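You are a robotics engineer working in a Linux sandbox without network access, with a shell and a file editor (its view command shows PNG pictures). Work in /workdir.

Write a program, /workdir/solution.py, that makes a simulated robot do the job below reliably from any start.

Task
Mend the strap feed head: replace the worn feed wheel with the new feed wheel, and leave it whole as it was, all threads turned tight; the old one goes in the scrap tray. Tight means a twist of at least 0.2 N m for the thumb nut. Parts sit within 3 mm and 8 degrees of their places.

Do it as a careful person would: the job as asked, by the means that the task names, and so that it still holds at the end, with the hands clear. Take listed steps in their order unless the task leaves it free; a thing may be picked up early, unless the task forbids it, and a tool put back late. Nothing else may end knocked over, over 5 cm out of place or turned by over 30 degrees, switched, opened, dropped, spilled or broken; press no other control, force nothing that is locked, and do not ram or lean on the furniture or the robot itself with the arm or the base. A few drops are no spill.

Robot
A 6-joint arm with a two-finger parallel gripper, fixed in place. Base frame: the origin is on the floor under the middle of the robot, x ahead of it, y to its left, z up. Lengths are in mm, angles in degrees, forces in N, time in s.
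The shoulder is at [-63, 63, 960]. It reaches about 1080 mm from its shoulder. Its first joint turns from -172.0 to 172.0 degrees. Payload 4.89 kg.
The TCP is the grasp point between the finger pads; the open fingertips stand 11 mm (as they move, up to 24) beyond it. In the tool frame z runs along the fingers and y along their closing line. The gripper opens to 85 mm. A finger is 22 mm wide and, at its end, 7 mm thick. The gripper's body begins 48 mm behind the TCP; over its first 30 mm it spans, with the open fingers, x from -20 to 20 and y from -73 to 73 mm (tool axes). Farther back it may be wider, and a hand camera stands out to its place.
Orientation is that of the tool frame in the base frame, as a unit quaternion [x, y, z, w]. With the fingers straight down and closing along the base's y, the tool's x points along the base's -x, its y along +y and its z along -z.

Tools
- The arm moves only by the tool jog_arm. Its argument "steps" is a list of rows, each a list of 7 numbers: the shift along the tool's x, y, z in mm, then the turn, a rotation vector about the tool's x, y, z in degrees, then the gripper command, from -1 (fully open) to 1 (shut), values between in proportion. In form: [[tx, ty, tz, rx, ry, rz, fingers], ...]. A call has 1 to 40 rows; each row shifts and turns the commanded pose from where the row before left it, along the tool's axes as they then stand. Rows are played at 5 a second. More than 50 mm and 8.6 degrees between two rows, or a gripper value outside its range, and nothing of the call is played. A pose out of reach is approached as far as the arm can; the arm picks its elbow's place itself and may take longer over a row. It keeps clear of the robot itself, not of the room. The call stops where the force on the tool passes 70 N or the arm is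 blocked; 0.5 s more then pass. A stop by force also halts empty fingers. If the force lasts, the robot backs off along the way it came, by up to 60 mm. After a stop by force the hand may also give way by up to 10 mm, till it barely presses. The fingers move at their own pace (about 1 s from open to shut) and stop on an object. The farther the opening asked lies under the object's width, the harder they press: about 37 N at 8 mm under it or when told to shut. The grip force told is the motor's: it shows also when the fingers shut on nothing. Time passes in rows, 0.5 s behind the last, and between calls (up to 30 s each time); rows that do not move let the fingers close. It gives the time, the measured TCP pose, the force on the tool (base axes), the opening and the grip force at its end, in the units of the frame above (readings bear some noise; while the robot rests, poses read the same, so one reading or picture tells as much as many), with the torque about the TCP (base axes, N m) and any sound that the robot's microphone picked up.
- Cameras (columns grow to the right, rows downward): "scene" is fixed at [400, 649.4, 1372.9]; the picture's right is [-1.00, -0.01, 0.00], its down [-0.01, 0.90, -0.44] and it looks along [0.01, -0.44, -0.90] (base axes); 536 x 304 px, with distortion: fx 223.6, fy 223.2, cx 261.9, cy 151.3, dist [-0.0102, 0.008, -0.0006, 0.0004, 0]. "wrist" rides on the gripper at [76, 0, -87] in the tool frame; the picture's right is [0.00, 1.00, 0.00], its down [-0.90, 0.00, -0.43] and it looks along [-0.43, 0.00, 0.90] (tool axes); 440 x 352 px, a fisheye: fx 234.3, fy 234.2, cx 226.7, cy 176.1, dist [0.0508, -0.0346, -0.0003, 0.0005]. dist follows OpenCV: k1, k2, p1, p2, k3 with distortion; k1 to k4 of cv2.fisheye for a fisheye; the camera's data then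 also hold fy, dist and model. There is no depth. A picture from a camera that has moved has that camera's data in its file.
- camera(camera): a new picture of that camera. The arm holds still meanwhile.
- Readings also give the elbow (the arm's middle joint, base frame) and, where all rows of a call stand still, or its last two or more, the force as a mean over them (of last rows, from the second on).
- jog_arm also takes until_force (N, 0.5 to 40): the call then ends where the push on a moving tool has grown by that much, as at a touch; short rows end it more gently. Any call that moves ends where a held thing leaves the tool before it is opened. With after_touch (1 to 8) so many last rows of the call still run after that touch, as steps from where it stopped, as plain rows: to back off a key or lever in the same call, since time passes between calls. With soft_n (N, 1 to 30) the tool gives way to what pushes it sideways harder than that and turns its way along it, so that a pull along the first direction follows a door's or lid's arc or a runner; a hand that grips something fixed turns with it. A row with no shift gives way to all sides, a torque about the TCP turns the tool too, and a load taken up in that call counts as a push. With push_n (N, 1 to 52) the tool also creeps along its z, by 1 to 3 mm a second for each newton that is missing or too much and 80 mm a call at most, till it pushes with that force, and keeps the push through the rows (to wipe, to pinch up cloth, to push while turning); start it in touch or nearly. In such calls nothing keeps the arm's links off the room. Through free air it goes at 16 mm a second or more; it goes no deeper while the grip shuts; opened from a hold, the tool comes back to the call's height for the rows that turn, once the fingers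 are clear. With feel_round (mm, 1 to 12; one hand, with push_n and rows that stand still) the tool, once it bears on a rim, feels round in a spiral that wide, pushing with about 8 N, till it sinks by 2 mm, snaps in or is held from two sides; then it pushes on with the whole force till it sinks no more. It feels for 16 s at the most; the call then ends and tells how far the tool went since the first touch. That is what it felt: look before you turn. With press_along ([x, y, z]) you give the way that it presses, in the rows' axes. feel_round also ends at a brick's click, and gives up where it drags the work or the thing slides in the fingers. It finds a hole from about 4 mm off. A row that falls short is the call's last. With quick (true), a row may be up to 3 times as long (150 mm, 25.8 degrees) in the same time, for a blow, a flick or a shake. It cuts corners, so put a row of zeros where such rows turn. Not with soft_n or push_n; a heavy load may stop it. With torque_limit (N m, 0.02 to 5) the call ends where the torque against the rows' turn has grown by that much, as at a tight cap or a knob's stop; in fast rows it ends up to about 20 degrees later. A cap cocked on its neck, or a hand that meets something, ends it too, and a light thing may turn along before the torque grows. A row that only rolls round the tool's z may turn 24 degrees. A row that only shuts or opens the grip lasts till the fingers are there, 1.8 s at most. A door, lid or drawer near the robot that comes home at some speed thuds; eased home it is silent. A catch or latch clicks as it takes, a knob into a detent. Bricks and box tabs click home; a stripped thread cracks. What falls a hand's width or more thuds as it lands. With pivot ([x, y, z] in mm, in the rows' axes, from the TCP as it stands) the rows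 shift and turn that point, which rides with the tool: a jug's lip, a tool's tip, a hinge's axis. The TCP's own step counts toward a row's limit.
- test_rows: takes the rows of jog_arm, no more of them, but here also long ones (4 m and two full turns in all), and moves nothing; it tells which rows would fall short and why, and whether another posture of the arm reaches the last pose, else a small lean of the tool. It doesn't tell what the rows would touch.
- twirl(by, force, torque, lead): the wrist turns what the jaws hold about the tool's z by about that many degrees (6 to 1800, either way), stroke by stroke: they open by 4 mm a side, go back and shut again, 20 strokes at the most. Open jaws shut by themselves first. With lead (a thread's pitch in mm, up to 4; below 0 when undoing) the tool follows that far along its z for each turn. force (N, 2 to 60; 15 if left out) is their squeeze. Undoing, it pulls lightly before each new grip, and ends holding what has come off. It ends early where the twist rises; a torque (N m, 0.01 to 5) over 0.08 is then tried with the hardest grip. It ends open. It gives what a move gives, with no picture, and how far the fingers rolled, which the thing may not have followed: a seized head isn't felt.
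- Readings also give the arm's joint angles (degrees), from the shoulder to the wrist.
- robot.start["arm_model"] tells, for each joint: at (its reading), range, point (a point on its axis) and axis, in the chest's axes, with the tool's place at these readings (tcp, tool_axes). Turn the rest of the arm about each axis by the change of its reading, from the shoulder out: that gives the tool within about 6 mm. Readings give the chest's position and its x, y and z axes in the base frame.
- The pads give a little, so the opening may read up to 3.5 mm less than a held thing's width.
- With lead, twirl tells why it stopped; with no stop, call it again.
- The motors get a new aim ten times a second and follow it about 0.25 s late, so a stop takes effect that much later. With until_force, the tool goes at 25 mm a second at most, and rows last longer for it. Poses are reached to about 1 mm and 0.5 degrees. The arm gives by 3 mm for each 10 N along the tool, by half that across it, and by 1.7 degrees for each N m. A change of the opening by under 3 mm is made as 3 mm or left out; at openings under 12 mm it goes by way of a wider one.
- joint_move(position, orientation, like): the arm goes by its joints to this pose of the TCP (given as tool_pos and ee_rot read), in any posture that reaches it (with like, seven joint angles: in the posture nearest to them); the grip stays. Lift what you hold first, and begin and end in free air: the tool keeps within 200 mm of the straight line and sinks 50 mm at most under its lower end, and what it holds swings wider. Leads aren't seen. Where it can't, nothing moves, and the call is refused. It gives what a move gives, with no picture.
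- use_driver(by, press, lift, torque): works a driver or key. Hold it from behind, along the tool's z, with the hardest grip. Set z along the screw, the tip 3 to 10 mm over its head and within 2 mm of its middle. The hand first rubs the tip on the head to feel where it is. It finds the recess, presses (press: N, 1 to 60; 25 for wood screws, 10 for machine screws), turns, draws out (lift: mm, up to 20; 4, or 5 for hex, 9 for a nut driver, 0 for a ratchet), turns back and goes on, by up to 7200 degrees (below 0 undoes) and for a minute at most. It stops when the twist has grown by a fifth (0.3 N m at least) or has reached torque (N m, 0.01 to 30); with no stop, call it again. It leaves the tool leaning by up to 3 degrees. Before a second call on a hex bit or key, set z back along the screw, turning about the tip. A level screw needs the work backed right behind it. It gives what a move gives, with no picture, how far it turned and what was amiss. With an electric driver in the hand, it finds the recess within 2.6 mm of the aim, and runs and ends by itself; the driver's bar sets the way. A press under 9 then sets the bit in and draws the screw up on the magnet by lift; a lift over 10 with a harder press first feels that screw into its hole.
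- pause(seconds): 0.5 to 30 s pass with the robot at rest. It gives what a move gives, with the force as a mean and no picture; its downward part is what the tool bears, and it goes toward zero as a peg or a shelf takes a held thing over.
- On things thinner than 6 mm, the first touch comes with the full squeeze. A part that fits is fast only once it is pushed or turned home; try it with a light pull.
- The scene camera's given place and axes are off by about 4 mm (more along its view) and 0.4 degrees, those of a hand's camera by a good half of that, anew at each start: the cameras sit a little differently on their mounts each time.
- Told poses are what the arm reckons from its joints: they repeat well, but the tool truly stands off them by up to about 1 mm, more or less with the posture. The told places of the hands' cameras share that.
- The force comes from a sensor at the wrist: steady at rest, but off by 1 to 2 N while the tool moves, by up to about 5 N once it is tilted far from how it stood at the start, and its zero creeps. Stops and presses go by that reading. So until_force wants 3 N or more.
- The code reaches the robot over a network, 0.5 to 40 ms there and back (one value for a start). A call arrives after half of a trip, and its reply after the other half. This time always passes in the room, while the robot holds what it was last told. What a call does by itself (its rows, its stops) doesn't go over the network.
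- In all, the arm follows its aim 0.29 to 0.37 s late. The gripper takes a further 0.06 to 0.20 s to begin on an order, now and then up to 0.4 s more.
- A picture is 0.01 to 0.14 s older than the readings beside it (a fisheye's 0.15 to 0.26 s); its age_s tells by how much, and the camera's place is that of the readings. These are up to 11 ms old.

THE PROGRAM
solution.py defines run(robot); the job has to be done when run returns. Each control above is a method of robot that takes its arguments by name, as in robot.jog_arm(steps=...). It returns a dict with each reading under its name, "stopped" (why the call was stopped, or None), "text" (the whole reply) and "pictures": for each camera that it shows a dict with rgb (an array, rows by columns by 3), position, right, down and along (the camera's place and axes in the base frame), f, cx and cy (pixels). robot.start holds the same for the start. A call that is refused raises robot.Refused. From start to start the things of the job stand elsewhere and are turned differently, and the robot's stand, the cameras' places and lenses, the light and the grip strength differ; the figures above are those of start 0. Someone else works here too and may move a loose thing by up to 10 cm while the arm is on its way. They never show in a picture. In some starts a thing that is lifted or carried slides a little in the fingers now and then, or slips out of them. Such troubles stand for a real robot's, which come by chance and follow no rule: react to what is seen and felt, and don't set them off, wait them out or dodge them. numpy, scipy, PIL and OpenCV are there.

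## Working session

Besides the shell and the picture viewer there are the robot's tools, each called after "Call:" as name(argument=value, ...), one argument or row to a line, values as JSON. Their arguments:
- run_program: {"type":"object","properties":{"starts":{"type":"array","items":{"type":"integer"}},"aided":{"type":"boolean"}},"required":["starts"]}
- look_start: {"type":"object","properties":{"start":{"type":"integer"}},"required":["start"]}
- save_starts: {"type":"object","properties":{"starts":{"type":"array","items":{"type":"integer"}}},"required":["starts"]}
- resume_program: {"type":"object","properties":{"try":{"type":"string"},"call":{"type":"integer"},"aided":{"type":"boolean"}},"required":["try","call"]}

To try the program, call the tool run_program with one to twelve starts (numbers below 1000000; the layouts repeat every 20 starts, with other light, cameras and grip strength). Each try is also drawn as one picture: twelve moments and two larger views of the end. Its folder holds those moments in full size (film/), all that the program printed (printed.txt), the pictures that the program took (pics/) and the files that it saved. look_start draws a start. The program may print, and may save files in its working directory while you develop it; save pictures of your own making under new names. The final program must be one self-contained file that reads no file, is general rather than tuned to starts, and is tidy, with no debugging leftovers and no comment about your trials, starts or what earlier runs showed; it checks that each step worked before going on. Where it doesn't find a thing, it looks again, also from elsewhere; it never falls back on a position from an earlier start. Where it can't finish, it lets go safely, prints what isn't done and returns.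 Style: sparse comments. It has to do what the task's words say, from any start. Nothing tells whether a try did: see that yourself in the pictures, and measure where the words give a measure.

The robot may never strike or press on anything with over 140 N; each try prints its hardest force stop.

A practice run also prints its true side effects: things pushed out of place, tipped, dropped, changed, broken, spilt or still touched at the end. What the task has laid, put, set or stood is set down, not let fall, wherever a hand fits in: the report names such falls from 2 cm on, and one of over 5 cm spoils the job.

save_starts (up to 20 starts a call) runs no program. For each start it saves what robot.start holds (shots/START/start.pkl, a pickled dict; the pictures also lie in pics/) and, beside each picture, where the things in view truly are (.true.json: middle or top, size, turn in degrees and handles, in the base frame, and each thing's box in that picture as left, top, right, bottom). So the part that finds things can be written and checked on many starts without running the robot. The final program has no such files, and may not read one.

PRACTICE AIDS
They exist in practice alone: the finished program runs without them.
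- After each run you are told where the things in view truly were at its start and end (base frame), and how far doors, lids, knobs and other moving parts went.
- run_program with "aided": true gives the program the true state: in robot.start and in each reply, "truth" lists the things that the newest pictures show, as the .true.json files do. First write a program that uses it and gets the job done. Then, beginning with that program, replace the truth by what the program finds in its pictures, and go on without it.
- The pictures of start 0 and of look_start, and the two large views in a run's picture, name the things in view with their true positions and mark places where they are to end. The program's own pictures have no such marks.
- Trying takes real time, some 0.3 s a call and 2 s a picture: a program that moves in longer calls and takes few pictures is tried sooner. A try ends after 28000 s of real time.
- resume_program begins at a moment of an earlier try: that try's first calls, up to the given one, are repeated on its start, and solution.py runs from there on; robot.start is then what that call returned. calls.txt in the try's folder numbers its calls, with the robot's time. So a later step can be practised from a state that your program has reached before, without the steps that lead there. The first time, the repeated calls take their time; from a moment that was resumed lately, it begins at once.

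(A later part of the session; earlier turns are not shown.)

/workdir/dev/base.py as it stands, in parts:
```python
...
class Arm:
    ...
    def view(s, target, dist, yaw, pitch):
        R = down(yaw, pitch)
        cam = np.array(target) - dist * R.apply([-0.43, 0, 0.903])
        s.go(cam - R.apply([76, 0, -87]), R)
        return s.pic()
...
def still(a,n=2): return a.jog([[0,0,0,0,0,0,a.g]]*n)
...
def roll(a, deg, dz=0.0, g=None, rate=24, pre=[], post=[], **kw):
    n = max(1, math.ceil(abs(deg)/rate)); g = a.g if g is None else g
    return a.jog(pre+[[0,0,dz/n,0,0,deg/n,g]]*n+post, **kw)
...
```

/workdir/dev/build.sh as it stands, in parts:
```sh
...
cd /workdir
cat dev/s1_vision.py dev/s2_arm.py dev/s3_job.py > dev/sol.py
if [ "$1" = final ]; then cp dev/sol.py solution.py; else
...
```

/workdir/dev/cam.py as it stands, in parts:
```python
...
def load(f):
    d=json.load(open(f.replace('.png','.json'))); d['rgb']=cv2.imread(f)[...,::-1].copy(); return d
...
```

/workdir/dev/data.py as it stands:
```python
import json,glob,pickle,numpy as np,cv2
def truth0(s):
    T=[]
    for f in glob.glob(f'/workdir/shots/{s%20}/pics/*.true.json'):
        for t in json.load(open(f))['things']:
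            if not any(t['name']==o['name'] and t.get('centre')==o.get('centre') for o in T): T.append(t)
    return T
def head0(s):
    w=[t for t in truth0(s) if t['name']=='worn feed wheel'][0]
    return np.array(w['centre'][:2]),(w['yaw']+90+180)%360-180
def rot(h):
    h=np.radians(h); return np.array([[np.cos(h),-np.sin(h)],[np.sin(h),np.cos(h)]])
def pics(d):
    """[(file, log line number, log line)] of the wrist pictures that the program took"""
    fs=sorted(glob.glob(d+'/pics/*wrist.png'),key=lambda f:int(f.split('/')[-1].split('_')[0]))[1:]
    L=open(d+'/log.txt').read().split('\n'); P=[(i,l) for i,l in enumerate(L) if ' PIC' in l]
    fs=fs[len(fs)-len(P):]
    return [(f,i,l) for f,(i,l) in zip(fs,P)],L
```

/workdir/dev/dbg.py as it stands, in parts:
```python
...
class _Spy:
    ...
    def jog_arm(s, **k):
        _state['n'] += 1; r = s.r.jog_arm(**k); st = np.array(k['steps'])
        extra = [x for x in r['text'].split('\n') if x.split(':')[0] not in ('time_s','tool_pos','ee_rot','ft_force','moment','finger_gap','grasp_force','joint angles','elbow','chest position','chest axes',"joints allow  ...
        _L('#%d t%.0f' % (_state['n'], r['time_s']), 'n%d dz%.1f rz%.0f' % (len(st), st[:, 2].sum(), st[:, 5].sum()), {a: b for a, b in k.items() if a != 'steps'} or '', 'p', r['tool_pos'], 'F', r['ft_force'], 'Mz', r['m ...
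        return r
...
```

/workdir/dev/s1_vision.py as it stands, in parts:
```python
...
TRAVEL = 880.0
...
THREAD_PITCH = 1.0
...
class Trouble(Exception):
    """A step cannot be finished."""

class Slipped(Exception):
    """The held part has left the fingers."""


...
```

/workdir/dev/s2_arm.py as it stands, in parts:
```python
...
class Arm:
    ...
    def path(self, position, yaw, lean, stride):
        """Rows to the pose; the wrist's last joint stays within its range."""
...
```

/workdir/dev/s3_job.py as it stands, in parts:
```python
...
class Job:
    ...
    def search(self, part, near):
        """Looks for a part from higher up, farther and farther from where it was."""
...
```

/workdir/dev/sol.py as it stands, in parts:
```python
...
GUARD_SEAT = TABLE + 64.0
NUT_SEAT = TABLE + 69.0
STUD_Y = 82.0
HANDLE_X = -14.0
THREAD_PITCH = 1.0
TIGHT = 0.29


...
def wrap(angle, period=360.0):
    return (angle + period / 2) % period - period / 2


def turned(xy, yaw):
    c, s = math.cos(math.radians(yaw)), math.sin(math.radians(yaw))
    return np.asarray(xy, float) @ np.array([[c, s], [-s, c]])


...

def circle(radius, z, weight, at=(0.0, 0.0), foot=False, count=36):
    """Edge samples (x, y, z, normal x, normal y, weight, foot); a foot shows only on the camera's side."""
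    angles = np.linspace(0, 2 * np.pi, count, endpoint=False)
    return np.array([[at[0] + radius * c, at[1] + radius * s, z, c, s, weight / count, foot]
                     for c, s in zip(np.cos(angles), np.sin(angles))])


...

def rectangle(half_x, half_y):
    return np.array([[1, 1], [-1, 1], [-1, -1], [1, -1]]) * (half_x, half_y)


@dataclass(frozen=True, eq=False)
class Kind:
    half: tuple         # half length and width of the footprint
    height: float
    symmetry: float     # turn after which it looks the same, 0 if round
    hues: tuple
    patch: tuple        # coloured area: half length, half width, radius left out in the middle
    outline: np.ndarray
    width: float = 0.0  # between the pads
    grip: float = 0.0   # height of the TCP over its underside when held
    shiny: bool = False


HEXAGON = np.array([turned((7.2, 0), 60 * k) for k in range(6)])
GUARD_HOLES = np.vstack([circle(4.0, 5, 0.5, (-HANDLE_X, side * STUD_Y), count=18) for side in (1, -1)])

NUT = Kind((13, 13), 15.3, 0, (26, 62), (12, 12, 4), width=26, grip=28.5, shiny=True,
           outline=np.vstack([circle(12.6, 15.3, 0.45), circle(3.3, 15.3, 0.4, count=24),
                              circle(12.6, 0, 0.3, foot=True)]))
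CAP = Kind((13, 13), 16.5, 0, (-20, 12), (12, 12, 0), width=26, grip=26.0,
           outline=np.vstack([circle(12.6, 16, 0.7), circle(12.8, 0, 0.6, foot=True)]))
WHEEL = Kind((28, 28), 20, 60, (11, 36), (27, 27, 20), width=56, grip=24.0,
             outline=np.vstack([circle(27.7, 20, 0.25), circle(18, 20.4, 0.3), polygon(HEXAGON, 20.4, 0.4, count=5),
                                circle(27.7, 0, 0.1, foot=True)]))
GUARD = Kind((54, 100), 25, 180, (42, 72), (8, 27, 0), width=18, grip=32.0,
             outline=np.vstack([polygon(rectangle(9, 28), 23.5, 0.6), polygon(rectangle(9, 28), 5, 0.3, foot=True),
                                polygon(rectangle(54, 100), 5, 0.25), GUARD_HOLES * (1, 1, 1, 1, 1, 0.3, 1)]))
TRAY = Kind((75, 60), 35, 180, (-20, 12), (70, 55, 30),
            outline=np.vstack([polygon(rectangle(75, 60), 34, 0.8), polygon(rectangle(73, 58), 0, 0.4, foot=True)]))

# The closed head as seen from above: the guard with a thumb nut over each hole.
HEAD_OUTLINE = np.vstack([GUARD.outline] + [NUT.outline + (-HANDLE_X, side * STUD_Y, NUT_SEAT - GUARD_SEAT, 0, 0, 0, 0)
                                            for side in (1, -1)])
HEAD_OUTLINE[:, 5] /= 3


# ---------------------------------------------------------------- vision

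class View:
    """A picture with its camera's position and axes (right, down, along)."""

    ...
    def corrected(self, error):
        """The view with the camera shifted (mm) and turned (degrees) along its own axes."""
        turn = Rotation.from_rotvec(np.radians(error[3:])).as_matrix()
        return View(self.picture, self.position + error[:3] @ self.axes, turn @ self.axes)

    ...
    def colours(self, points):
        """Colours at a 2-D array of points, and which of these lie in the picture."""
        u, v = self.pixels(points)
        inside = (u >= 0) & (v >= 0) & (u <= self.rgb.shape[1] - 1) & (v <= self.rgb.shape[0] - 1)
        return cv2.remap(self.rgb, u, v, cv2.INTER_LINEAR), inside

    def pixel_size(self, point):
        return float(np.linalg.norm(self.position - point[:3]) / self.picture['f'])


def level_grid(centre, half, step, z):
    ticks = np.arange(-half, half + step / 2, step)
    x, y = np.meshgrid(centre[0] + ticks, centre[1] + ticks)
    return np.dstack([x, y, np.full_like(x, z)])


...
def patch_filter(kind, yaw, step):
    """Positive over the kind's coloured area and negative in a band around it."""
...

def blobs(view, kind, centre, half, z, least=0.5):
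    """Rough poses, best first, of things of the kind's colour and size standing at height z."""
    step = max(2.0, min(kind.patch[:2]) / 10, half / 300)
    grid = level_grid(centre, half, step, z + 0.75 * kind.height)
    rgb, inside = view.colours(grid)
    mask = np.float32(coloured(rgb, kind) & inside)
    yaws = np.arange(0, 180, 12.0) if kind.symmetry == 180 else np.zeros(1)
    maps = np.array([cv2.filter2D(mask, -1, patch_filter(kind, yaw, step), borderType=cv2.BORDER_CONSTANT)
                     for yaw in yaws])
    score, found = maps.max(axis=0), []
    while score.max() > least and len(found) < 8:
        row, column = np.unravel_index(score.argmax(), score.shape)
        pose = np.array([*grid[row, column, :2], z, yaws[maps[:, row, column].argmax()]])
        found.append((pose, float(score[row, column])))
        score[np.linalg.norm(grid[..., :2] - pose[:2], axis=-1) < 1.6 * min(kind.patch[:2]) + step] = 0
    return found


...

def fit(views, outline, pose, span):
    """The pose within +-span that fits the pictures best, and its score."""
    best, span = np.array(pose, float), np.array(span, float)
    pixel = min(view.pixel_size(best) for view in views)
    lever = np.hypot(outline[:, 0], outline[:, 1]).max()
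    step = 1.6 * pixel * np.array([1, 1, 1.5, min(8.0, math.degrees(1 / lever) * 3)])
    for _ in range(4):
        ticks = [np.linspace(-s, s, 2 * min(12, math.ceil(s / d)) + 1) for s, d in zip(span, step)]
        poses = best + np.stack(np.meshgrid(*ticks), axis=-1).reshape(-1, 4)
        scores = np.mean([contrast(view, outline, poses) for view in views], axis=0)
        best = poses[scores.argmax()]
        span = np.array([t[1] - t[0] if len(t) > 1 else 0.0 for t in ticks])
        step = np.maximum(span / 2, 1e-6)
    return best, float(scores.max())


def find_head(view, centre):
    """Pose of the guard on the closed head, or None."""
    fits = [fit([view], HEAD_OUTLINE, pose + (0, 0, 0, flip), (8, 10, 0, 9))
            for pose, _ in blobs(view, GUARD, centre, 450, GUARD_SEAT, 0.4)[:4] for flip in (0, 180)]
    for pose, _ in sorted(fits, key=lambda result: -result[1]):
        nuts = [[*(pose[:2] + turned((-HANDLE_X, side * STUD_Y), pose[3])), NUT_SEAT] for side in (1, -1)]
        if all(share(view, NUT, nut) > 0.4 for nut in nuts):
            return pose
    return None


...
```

View /workdir/dev/a.png

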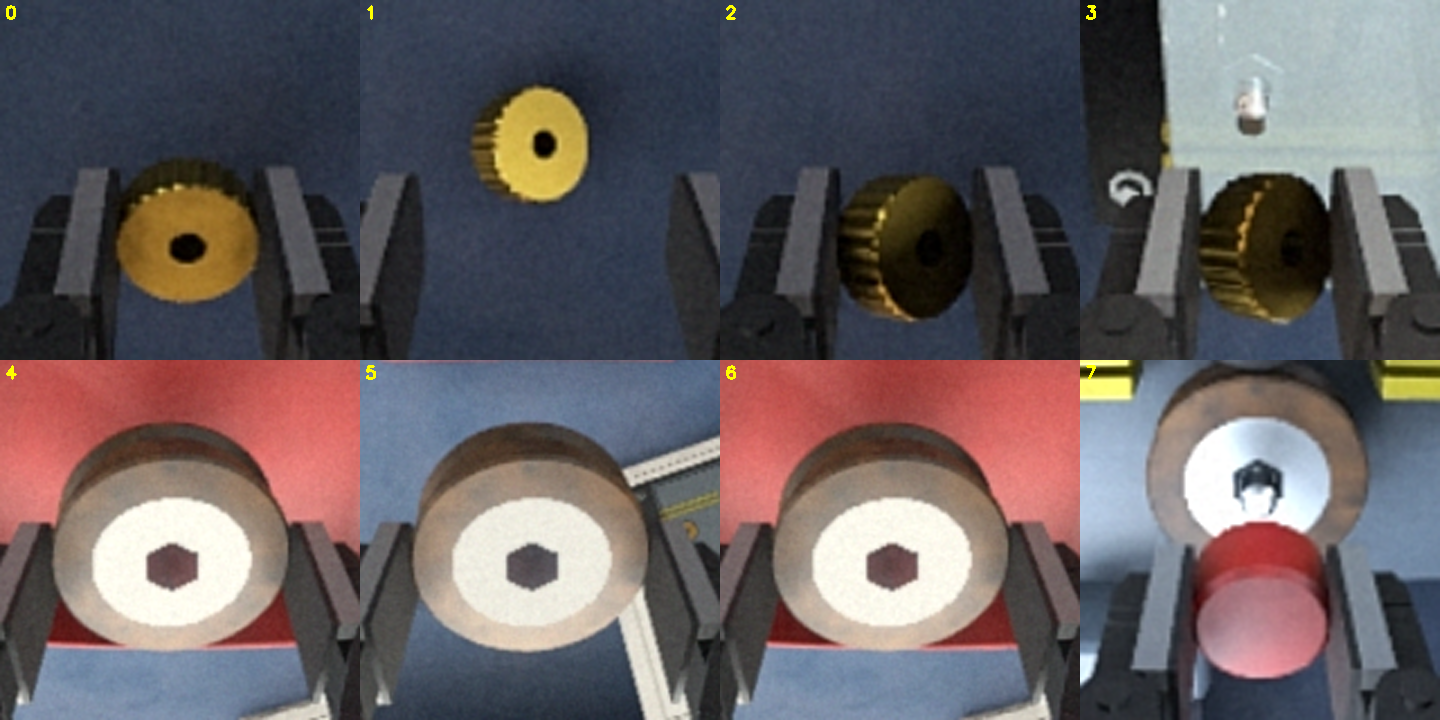

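```bash
cd /workdir/dev; mkdir -p v1; cp s1_vision.py s2_arm.py s3_job.py sol.py v1/; python3 - <<'E'
import re
s=open('s1_vision.py').read()
a=s.index('def circle('); b=s.index('def rectangle(')
s=s[:a]+'''def edges(points, normals, z, weight, face, marking):
    """Rows of (point, direction of the edge, normals of the two faces that meet in it, weight)."""
    flat = (0, 0, face)
    return np.array([[x, y, z, -ny, nx, 0, *(flat if marking else (nx, ny, 0)), *flat, weight / len(points)]
                     for (x, y), (nx, ny) in zip(points, normals)])


def circle(radius, z, weight, face=TOP, marking=False, at=(0.0, 0.0), count=36):
    angles = np.linspace(0, 2 * np.pi, count, endpoint=False)
    normals = np.c_[np.cos(angles), np.sin(angles)]
    return edges(at + radius * normals, normals, z, weight, face, marking)


def polygon(corners, z, weight, face=TOP, count=7):
    sides = np.roll(corners, -1, axis=0) - corners
    points = corners[:, None] + np.linspace(0.18, 0.82, count)[:, None] * sides[:, None]
    normals = turned(sides, -90) / np.linalg.norm(sides, axis=1, keepdims=True)
    return edges(points.reshape(-1, 2), normals.repeat(count, axis=0), z, weight, face, False)


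def shifted(outline, offset):
    return np.c_[outline[:, :3] + offset, outline[:, 3:]]


'''+s[b:]
a=s.index('@dataclass(frozen'); b=s.index('# ---------------------------------------------------------------- vision')
s=s[:a]+'''@dataclass(frozen=True, eq=False)
class Kind:
    half: tuple          # half length and width of the footprint
    height: float
    symmetry: float      # turn after which it looks the same, 0 if round
    hues: tuple
    patch: tuple         # coloured area: half length, half width, radius left out in the middle
    outline: np.ndarray
    width: float = 0.0   # between the pads
    grip: float = 0.0    # height of the TCP over its underside when held
    waist: float = 0.0   # height of the middle of the gripped sides
    tilts: tuple = (0,)  # at which it can come to rest
    shiny: bool = False

    def lying(self, tilt):
        """The outline with the top tilted towards x and the waist over the origin, and the waist's height."""
        if not tilt:
            return self.outline, self.waist
        vectors = shifted(self.outline, (0, 0, -self.waist))[:, :12].reshape(-1, 3)
        vectors = Rotation.from_rotvec([0, math.radians(tilt), 0]).apply(vectors).reshape(-1, 12)
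        height = -vectors[:, 2].min()
        return shifted(np.c_[vectors, self.outline[:, 12]], (0, 0, height)), height


HEXAGON = np.array([turned((7.2, 0), 60 * k) for k in range(6)])

NUT = Kind((13, 13), 15.3, 0, (26, 62), (12, 12, 4), width=26, grip=28.5, waist=10.4, tilts=(0, 44, 90, 180), shiny=True,
           outline=np.vstack([circle(12.6, 15.3, 0.45), circle(3.3, 15.3, 0.4, TOP, True, count=24),
                              circle(12.6, 5.5, 0.45, BOTTOM), circle(7.3, 0, 0.25, BOTTOM, True, count=24),
                              circle(3.3, 0, 0.4, BOTTOM, True, count=24)]))
CAP = Kind((13, 13), 16.5, 0, (-20, 12), (12, 12, 0), width=26, grip=26.0, waist=8.0, tilts=(0, 90, 180),
           outline=np.vstack([circle(12.6, 16, 0.7), circle(12.8, 0, 0.7, BOTTOM),
                              circle(4.0, 0, 0.4, BOTTOM, True, count=24)]))
WHEEL = Kind((28, 28), 20, 60, (11, 36), (27, 27, 20), width=56, grip=24.0, waist=10.0,
             outline=np.vstack([circle(27.7, 20, 0.25), circle(18, 20.4, 0.3), polygon(HEXAGON, 20.4, 0.4, count=5),
                                circle(27.7, 0, 0.1, BOTTOM)]))
GUARD = Kind((54, 100), 25, 180, (42, 72), (8, 27, 0), width=18, grip=32.0, waist=15.0,
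             outline=np.vstack([polygon(rectangle(9, 28), 23.5, 0.6), polygon(rectangle(9, 28), 5, 0.3, BOTTOM),
                                polygon(rectangle(54, 100), 5, 0.25),
                                *(circle(4.0, 5, 0.15, at=(-HANDLE_X, y), count=18) for y in (STUD_Y, -STUD_Y))]))
TRAY = Kind((75, 60), 35, 180, (-20, 12), (70, 55, 30),
            outline=np.vstack([polygon(rectangle(75, 60), 34, 0.8), polygon(rectangle(73, 58), 0, 0.4, BOTTOM)]))

# The closed head as seen from above: the guard with a thumb nut over each hole.
HEAD_OUTLINE = np.vstack([GUARD.outline] + [shifted(NUT.outline, (-HANDLE_X, y, NUT_SEAT - GUARD_SEAT))
                                            for y in (STUD_Y, -STUD_Y)])


'''+s[b:]
s=s.replace("TIGHT = 0.29\n","TIGHT = 0.33\nTOP, BOTTOM = 1, -1\n")
a=s.index('def blobs('); b=s.index('def fit(')
s=s[:a]+'''def blobs(views, kind, centre, half, z, least=0.5, colour_test=coloured):
    """Rough poses with scores, best first, of things of the kind's colour and size standing at height z."""
    step = max(2.0, min(kind.patch[:2]) / 10, half / 300)
    grid = level_grid(centre, half, step, z + 0.75 * kind.height)
    seen = [view.colours(grid) for view in views]
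    mask = np.float32(np.mean([colour_test(rgb, kind) & inside for rgb, inside in seen], axis=0))
    yaws = np.arange(0, 180, 12.0) if kind.symmetry == 180 else np.zeros(1)
    maps = np.array([cv2.filter2D(mask, -1, patch_filter(kind, yaw, step), borderType=cv2.BORDER_CONSTANT)
                     for yaw in yaws])
    score, found = maps.max(axis=0), []
    while score.max() > least and len(found) < 8:
        row, column = np.unravel_index(score.argmax(), score.shape)
        pose = np.array([*grid[row, column, :2], z, yaws[maps[:, row, column].argmax()]])
        found.append((pose, float(score[row, column])))
        score[np.linalg.norm(grid[..., :2] - pose[:2], axis=-1) < 1.6 * min(kind.patch[:2]) + step] = 0
    return found


def contrast(view, outline, poses):
    """How much more than a plain surface the picture shows the outline's edges, for each of the poses."""
    turns = Rotation.from_rotvec(np.radians(poses[:, 3:]) * (0, 0, 1)).as_matrix().transpose(0, 2, 1)
    points, along, side, face = (outline[:, k:k + 3] @ turns for k in (0, 3, 6, 9))
    points = points + poses[:, None, :3]
    rays = view.position - points
    visible = ((rays * side).sum(axis=-1) > 0) | ((rays * face).sum(axis=-1) > 0)
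    across = np.cross(along, rays)
    across *= 1.2 * view.pixel_size(poses[0]) / np.linalg.norm(across, axis=-1, keepdims=True)
    (outer, outer_seen), (inner, inner_seen) = view.colours(points + across), view.colours(points - across)
    steps = np.sqrt(np.linalg.norm(outer - inner, axis=-1)) - 0.2
    return (steps * (visible & outer_seen & inner_seen)) @ outline[:, 12]


'''+s[b:]
s=s.replace("blobs(view, GUARD, centre, 450","blobs([view], GUARD, centre, 450")
open('s1_vision.py','w').write(s)
E
cp s1_vision.py vis.py; cd ..; cat > dev/t7.py <<'E'
import sys,re,glob; sys.path.insert(0,'/workdir/dev')
from data import *; from cam import load; from mont import mont
from vis import *
np.set_printoptions(suppress=True,linewidth=200,precision=2)
KINDS={28.5:NUT,26:CAP,24:WHEEL,32:GUARD}
def held(d):
    head,e=pickle.load(open(d+'/cal.pkl','rb')); P,L=pics(d); out=[]
    for f,i,l in P:
        m=re.search(r'< look_at_held \S+ hold \[(.*?)\]',L[i+1])
        if not m: continue
        hold=np.array(m.group(1).split(),float); v=View(load(f))
        M=np.array([[0,1,0],[0.903,0,0.43],[0.43,0,-0.903]])
        out.append((f,KINDS[round(-hold[2]*2)/2],hold,View(v.picture,np.array([-75.7,0,86.1]),M).corrected(e),l))
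    return out
if __name__=='__main__':
  for d in sorted(glob.glob('runs/015*')):
    try: H=held(d)
    except Exception as e: continue
    o=[]
    for f,k,hold,v,l in H:
        if k is GUARD and len(sys.argv)>1:
            r=[]
            for sub in (k.outline[:28],k.outline[56:84],k.outline[84:]):
                p,s=fit([v],sub,hold*(1,0,1,1),(3,3,0,0)); r.append('%.1f,%.1f'%(p[0]-hold[0],p[1]))
            o.append('[%d %s]'%(wrap(hold[3]),' '.join(r)))
        elif len(sys.argv)==1:
            p,s=fit([v],k.outline,hold*(0,0,1,1),(12,2,0,{0:0,60:30,180:4}[k.symmetry]))
            o.append('%s%.1f/%.2f'%({NUT:'n',CAP:'c',WHEEL:'w',GUARD:'g'}[k],p[0]-hold[0],s))
    print(d[-2:],' '.join(o))
E
python3 dev/t7.py; python3 dev/t7.py g
```

```text
20 n1.1/0.35 n0.9/0.46 g0.8/0.31 c0.9/0.38 w0.7/0.56 w0.8/0.41 w0.8/0.57 c0.9/0.22 c1.0/0.39 g0.7/0.28 g0.5/0.33 n0.9/0.32 n0.9/0.37 n0.9/0.26 n0.9/0.47
21 n-1.0/0.32 n-1.0/0.40 g-1.0/0.22 c-1.2/0.30 w-1.4/0.55 w-1.3/0.37 w-1.2/0.54 c-1.2/0.23 c-1.2/0.28 g-1.1/0.28 g-1.3/0.25 n-1.2/0.25 n-1.1/0.37 n-1.4/0.66 n-1.1/0.43
22 n1.0/0.53 n1.0/0.44 g0.9/0.25 c0.7/0.29 w0.9/0.51 w0.9/0.46 w1.0/0.51 c0.8/0.21 c1.0/0.30 g1.0/0.30 g1.0/0.28 n0.9/0.24 n0.9/0.55 n0.9/0.28 n1.0/0.50
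24 n1.0/0.58 n1.1/0.43 g1.0/0.27 c1.0/0.25 w1.0/0.33 w0.9/0.31 w1.0/0.37 c1.0/0.23 c1.0/0.25 g1.0/0.23 g1.0/0.28 n0.9/0.23 n1.0/0.59 n1.0/0.72 n1.0/0.53
25 n-0.6/0.55 n-0.6/0.44 g-0.9/0.25 c-1.0/0.27 w-0.8/0.48 w-0.9/0.34 w-0.8/0.51 c-0.9/0.20 c-0.9/0.27 g-1.0/0.24 g-0.9/0.24 g-0.9/0.29 n-0.8/0.23 n-0.8/0.24 n-0.7/0.57 n-1.0/0.65 n-0.8/0.46
26 n-0.9/0.58 n-0.9/0.49 g-1.2/0.26 c-1.0/0.28 w-1.1/0.43 w-1.0/0.33 w-1.1/0.38 c-1.0/0.20 c-1.1/0.27 g-1.1/0.39 g-1.1/0.28 n-1.0/0.28 n-1.0/0.65 n-1.0/0.26 n-1.0/0.51
27 
28 n-1.1/0.53 n-1.0/0.62 g-1.5/0.26 c-1.1/0.34 w-1.1/0.53 w-1.3/0.41 w-1.1/0.53 c-1.0/0.27 c-1.1/0.31 g-1.1/0.27 g-1.3/0.30 n-1.0/0.33 n-1.2/0.56 n-1.1/0.32 n-1.1/0.64
29 n-0.7/0.54 n-0.9/0.58 g-0.8/0.30 c-0.9/0.31 w-0.9/0.58 w-1.0/0.49 w-1.0/0.58 c-0.9/0.20 c-0.9/0.32 g-0.9/0.25 g-1.0/0.31 n-1.0/0.44 n10.3/0.09 n20.1/0.20 n8.9/0.18 n-0.2/0.19
30 n-0.8/0.49 n-0.6/0.55 g-0.6/0.23 c-0.7/0.28 w-0.9/0.47 w-0.9/0.32 w-1.0/0.46 c-0.9/0.22 c-0.9/0.25 g-0.5/0.20 g-0.2/0.24 n-0.8/0.29 n-0.9/0.55 n-0.9/0.71 n-0.7/0.61
32 n-0.1/0.61 n-0.1/0.71 g-0.1/0.28 c-0.2/0.33 w-0.1/0.59 w-0.1/0.60 w-0.1/0.59 c-0.2/0.25 c-0.1/0.34 g0.0/0.25 g-0.1/0.27 n-0.2/0.34 n-0.4/0.62 n-0.4/0.77 n-0.2/0.69
33 n-0.6/0.49 n-0.6/0.37 g-1.1/0.23 c-0.6/0.31 w-0.9/0.23
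20 [-90 1.0,-0.8 1.2,-1.3 0.7,-0.8] [-90 1.6,-0.8 0.7,-0.9 0.6,-1.1] [-90 2.3,-0.8 0.8,-0.8 0.8,-1.0]
21 [-90 -1.5,-1.3 -0.5,-3.3 -0.8,-1.8] [-90 -0.5,-1.6 -1.2,-1.3 -1.6,-2.0] [-90 -0.5,-1.7 -1.3,-1.4 -0.9,-2.6]
22 [-90 1.1,1.7 0.9,-1.4 0.8,-1.4] [-90 0.8,1.8 1.2,-0.9 1.0,-1.0] [-90 1.1,1.8 1.0,-1.0 0.9,-1.4]
24 [-90 2.1,-1.3 0.9,-0.9 0.8,-0.9] [-90 1.6,-1.4 0.9,-0.8 0.6,-1.5] [-90 1.7,-1.3 0.8,-0.8 0.9,-1.2]
25 [-90 -0.7,-1.7 -0.4,-3.1 -0.9,-2.3] [-90 -0.1,-0.6 -1.0,-2.1 -1.3,-2.4] [-90 -0.4,-0.6 -0.8,-2.2 -1.1,-2.5] [-89 -0.2,-1.7 -0.9,-1.8 -0.9,-2.0]
26 [-90 -1.0,-1.1 -1.0,-1.5 -1.3,-1.6] [-90 -0.5,-0.9 -1.3,-1.3 -1.2,-1.3] [-90 -0.5,-1.4 -1.3,-1.2 -1.3,-1.6]
27 
28 [-89 -1.5,-1.4 -0.8,-3.4 -1.7,-2.5] [-90 -0.2,-2.2 -1.2,-1.7 -1.5,-2.2] [-90 -0.4,-2.2 -1.4,-1.5 -1.4,-2.3]
29 [-89 -0.5,-0.5 -0.7,-0.8 -0.8,-0.6] [-90 -0.3,-0.5 -1.0,-0.8 -1.2,-0.6] [-90 -0.4,-0.6 -0.8,-0.8 -1.0,-0.5]
30 [-90 -0.6,1.6 0.0,-0.1 -0.4,-1.2] [-90 0.1,1.6 0.2,-0.5 -0.7,-0.8] [-90 0.3,1.6 -0.1,-1.6 -0.3,-0.8]
32 [-90 0.6,-1.9 -0.2,-2.1 -0.3,-2.4] [-90 0.5,-2.2 0.1,-2.0 -0.8,-2.7] [-90 0.4,-2.2 -0.6,-1.9 -0.7,-3.0]
33 [91 -0.2,-0.2 0.7,2.2 -2.8,-0.6]
```

```bash
cd /workdir/dev; cat > s2_arm.py <<'E'


# ---------------------------------------------------------------- arm

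DOWN = Rotation.from_quat([0, 1, 0, 0])
UPRIGHT = np.zeros(3)
STILL = np.zeros(6)
GIVE = np.array([0.15, 0.15, 0.3])  # mm for each N along the tool's axes
OPEN = 85.0


def bearing(xy):
    """Heading of the arm's plane, and the distance in it, with the tool over this point."""
    x, y = xy[0] - 60.0, xy[1]
    radius = math.sqrt(max(x * x + y * y - 134.0 ** 2, 1.0))
    return math.degrees(math.atan2(y, x) - math.atan2(134.0, radius)), radius


def lean_needed(position):
    """Degrees by which the tool has to point outwards to reach the position."""
    radius = bearing(position)[1]
    for lean in range(50):
        c, s = math.cos(math.radians(lean)), math.sin(math.radians(lean))
        if math.hypot(radius - 242 * s - 100 * c, position[2] - 960 + 242 * c - 100 * s) < 803:
            return float(lean)
    raise Trouble('a place is out of reach')


def leaning(angle, towards):
    """The tilt, as a rotation vector, at which the fingers point towards a heading."""
    return np.array([*turned((0, -angle), towards), 0])


def hand_frame(yaw, tilt):
    """Axes of the hand: x away from its camera, y along the closing line, z up the fingers."""
    return Rotation.from_rotvec(np.radians(tilt)) * Rotation.from_rotvec([0, 0, math.radians(yaw)])


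def rolls(angle, sink=0.0, most=24.0):
    """Rows that roll the tool clockwise (seen from above) and lower it."""
    count = max(1, math.ceil(abs(angle) / most))
    return [np.array([0, 0, sink, 0, 0, angle]) / count] * count


class Arm:
    """Moves the tool in the base frame. The rows are relative, so it keeps track of the commanded pose."""

    def __init__(self, robot):
        self.robot, self.reading = robot, robot.start
        self.asked_gap = min(self.gap, OPEN)
        self.held_width = None
        camera = View(robot.start['pictures']['wrist'])
        self.camera_mount = camera.axes @ (camera.position - self.position)
        self.camera_error = np.zeros(6)
        self.resync()

    @property
    def position(self):
        return np.array(self.reading['tool_pos'], float)

    @property
    def rotation(self):
        return Rotation.from_quat(self.reading['ee_rot'])

    @property
    def force(self):
        return np.array(self.reading['ft_force'], float)

    @property
    def gap(self):
        return self.reading['finger_gap']

    @property
    def spin(self):
        return self.reading['joint angles'][-1]

    def resync(self):
        self.aim_rotation = self.rotation
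        self.aim = self.position - self.rotation.apply(GIVE * self.rotation.inv().apply(self.force))
        self.samples = 1

    def attitude(self, rotation=None):
        """Yaw, unwrapped by the wrist's joint, and tilt from the vertical."""
        rotation = self.aim_rotation if rotation is None else rotation
        axis = np.cross([0, 0, -1], rotation.apply([0, 0, 1]))
        tilt = np.degrees(axis / np.sinc(math.asin(min(np.linalg.norm(axis), 1.0)) / math.pi))
        level = Rotation.from_rotvec(np.radians(-tilt)) * rotation * DOWN.inv()
        rough = self.reading['joint angles'][0] - self.spin
        return rough + wrap(math.degrees(level.as_rotvec()[2]) - rough), tilt

    def jog(self, rows, gap=None, **options):
        """Plays rows of (shift, turn); true if the call was stopped."""
        self.asked_gap = self.asked_gap if gap is None else gap
        fingers = float(np.clip(1 - 2 * self.asked_gap / OPEN, -1, 1))
        for first in range(0, len(rows), 40):
            steps = [[*map(float, row), fingers] for row in rows[first:first + 40]]
            self.reading = self.robot.jog_arm(steps=steps, **options)
            for step in steps:
                self.aim = self.aim + self.aim_rotation.apply(step[:3])
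                self.aim_rotation = self.aim_rotation * Rotation.from_rotvec(np.radians(step[3:6]))
            stopped = bool(self.reading['stopped']) or 'out of reach' in self.reading['text']
            if stopped or {'push_n', 'pivot'} & set(options) or np.linalg.norm(self.aim - self.position) > 8:
                self.resync()
            if self.held_width and self.gap < self.held_width - 6:
                self.held_width = None
                raise Lost()
            if stopped:
                return True
        return False

    def set_gap(self, gap):
        self.jog([STILL], gap)

    def twirl(self, angle, torque):
        """Screws in what is between the fingers and opens them; true if the twist rose to the torque."""
        self.held_width = None
        self.reading = self.robot.twirl(by=angle, force=20, torque=torque, lead=THREAD_PITCH)
        self.asked_gap = self.gap
        self.resync()
        return 'rose to the torque' in self.reading['text']

    def path(self, position, yaw, tilt, stride):
        """Rows to the pose, by default as upright as the reach allows. The wrist's joint stays in its range."""
        position = np.array(position, float)
        heading = bearing(position)[0]
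        yaw_now, tilt_now = self.attitude()
        yaw = yaw_now if yaw is None else heading - np.clip(wrap(heading - yaw), -172, 172)
        tilt = leaning(lean_needed(position), heading) if tilt is None else tilt
        count = max(1, math.ceil(np.linalg.norm(position - self.aim) / stride),
                    math.ceil(np.linalg.norm(tilt - tilt_now) / 4))
        start_yaw = yaw - np.clip(yaw - yaw_now, -7 * count, 7 * count)
        rows = rolls(yaw_now - start_yaw) if abs(start_yaw - yaw_now) > 1e-6 else []
        turns = [hand_frame(start_yaw + t * (yaw - start_yaw), tilt_now + t * (tilt - tilt_now)) * DOWN
                 for t in np.linspace(0, 1, count + 1)]
        return rows + [np.r_[a.inv().apply((position - self.aim) / count), np.degrees((a.inv() * b).as_rotvec())]
                       for a, b in zip(turns, turns[1:])]

    def move(self, position, yaw=None, tilt=None, gap=None, exact=False):
        """Through free air; at the end the arm stands still."""
        for _ in range(3):
            if self.jog(self.path(position, yaw, tilt, 25 if self.held_width else 40) + [STILL], gap):
                raise Trouble('the arm was stopped on its way: %s' % (self.reading['stopped'] or 'out of reach'))
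            self.samples = min(self.samples + 1, 4)
            self.aim = self.aim + (self.position - self.aim) / self.samples
            self.aim_rotation = self.aim_rotation * Rotation.from_rotvec(
                (self.aim_rotation.inv() * self.rotation).as_rotvec() / self.samples)
            if not exact or np.linalg.norm(self.position - position) < 0.9:
                return

    def feel(self, position, force, stride=2.0, yaw=None, tilt=UPRIGHT):
        """Moves until the push has grown by force; true if it touched."""
        return self.jog(self.path(position, yaw, tilt, stride), until_force=force)

    def lower(self, z, force, stride=2.0, tilt=UPRIGHT):
        return self.feel([*self.aim[:2], z], force, stride, tilt=tilt)

    def rise(self, z=TRAVEL):
        if self.aim[2] < z - 1:
            target, tilt = [*self.aim[:2], z], self.attitude()[1]
            self.move(target, tilt=tilt if np.linalg.norm(tilt) > 2 + lean_needed(target) else None)

    def look(self):
        view = View(self.robot.camera(camera='wrist')['pictures']['wrist'])
        view.position = self.position + self.camera_mount @ view.axes
        return view.corrected(self.camera_error)
E
python3 - <<'E'
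s=open('s1_vision.py').read()
s=s.replace('''class Slipped(Exception):
    """The held part has left the fingers."""''','''class Lost(Exception):
    """A part is not in the fingers, or not on the seat, where it should be."""''')
open('s1_vision.py','w').write(s)
E
```

```text
(no output)
```

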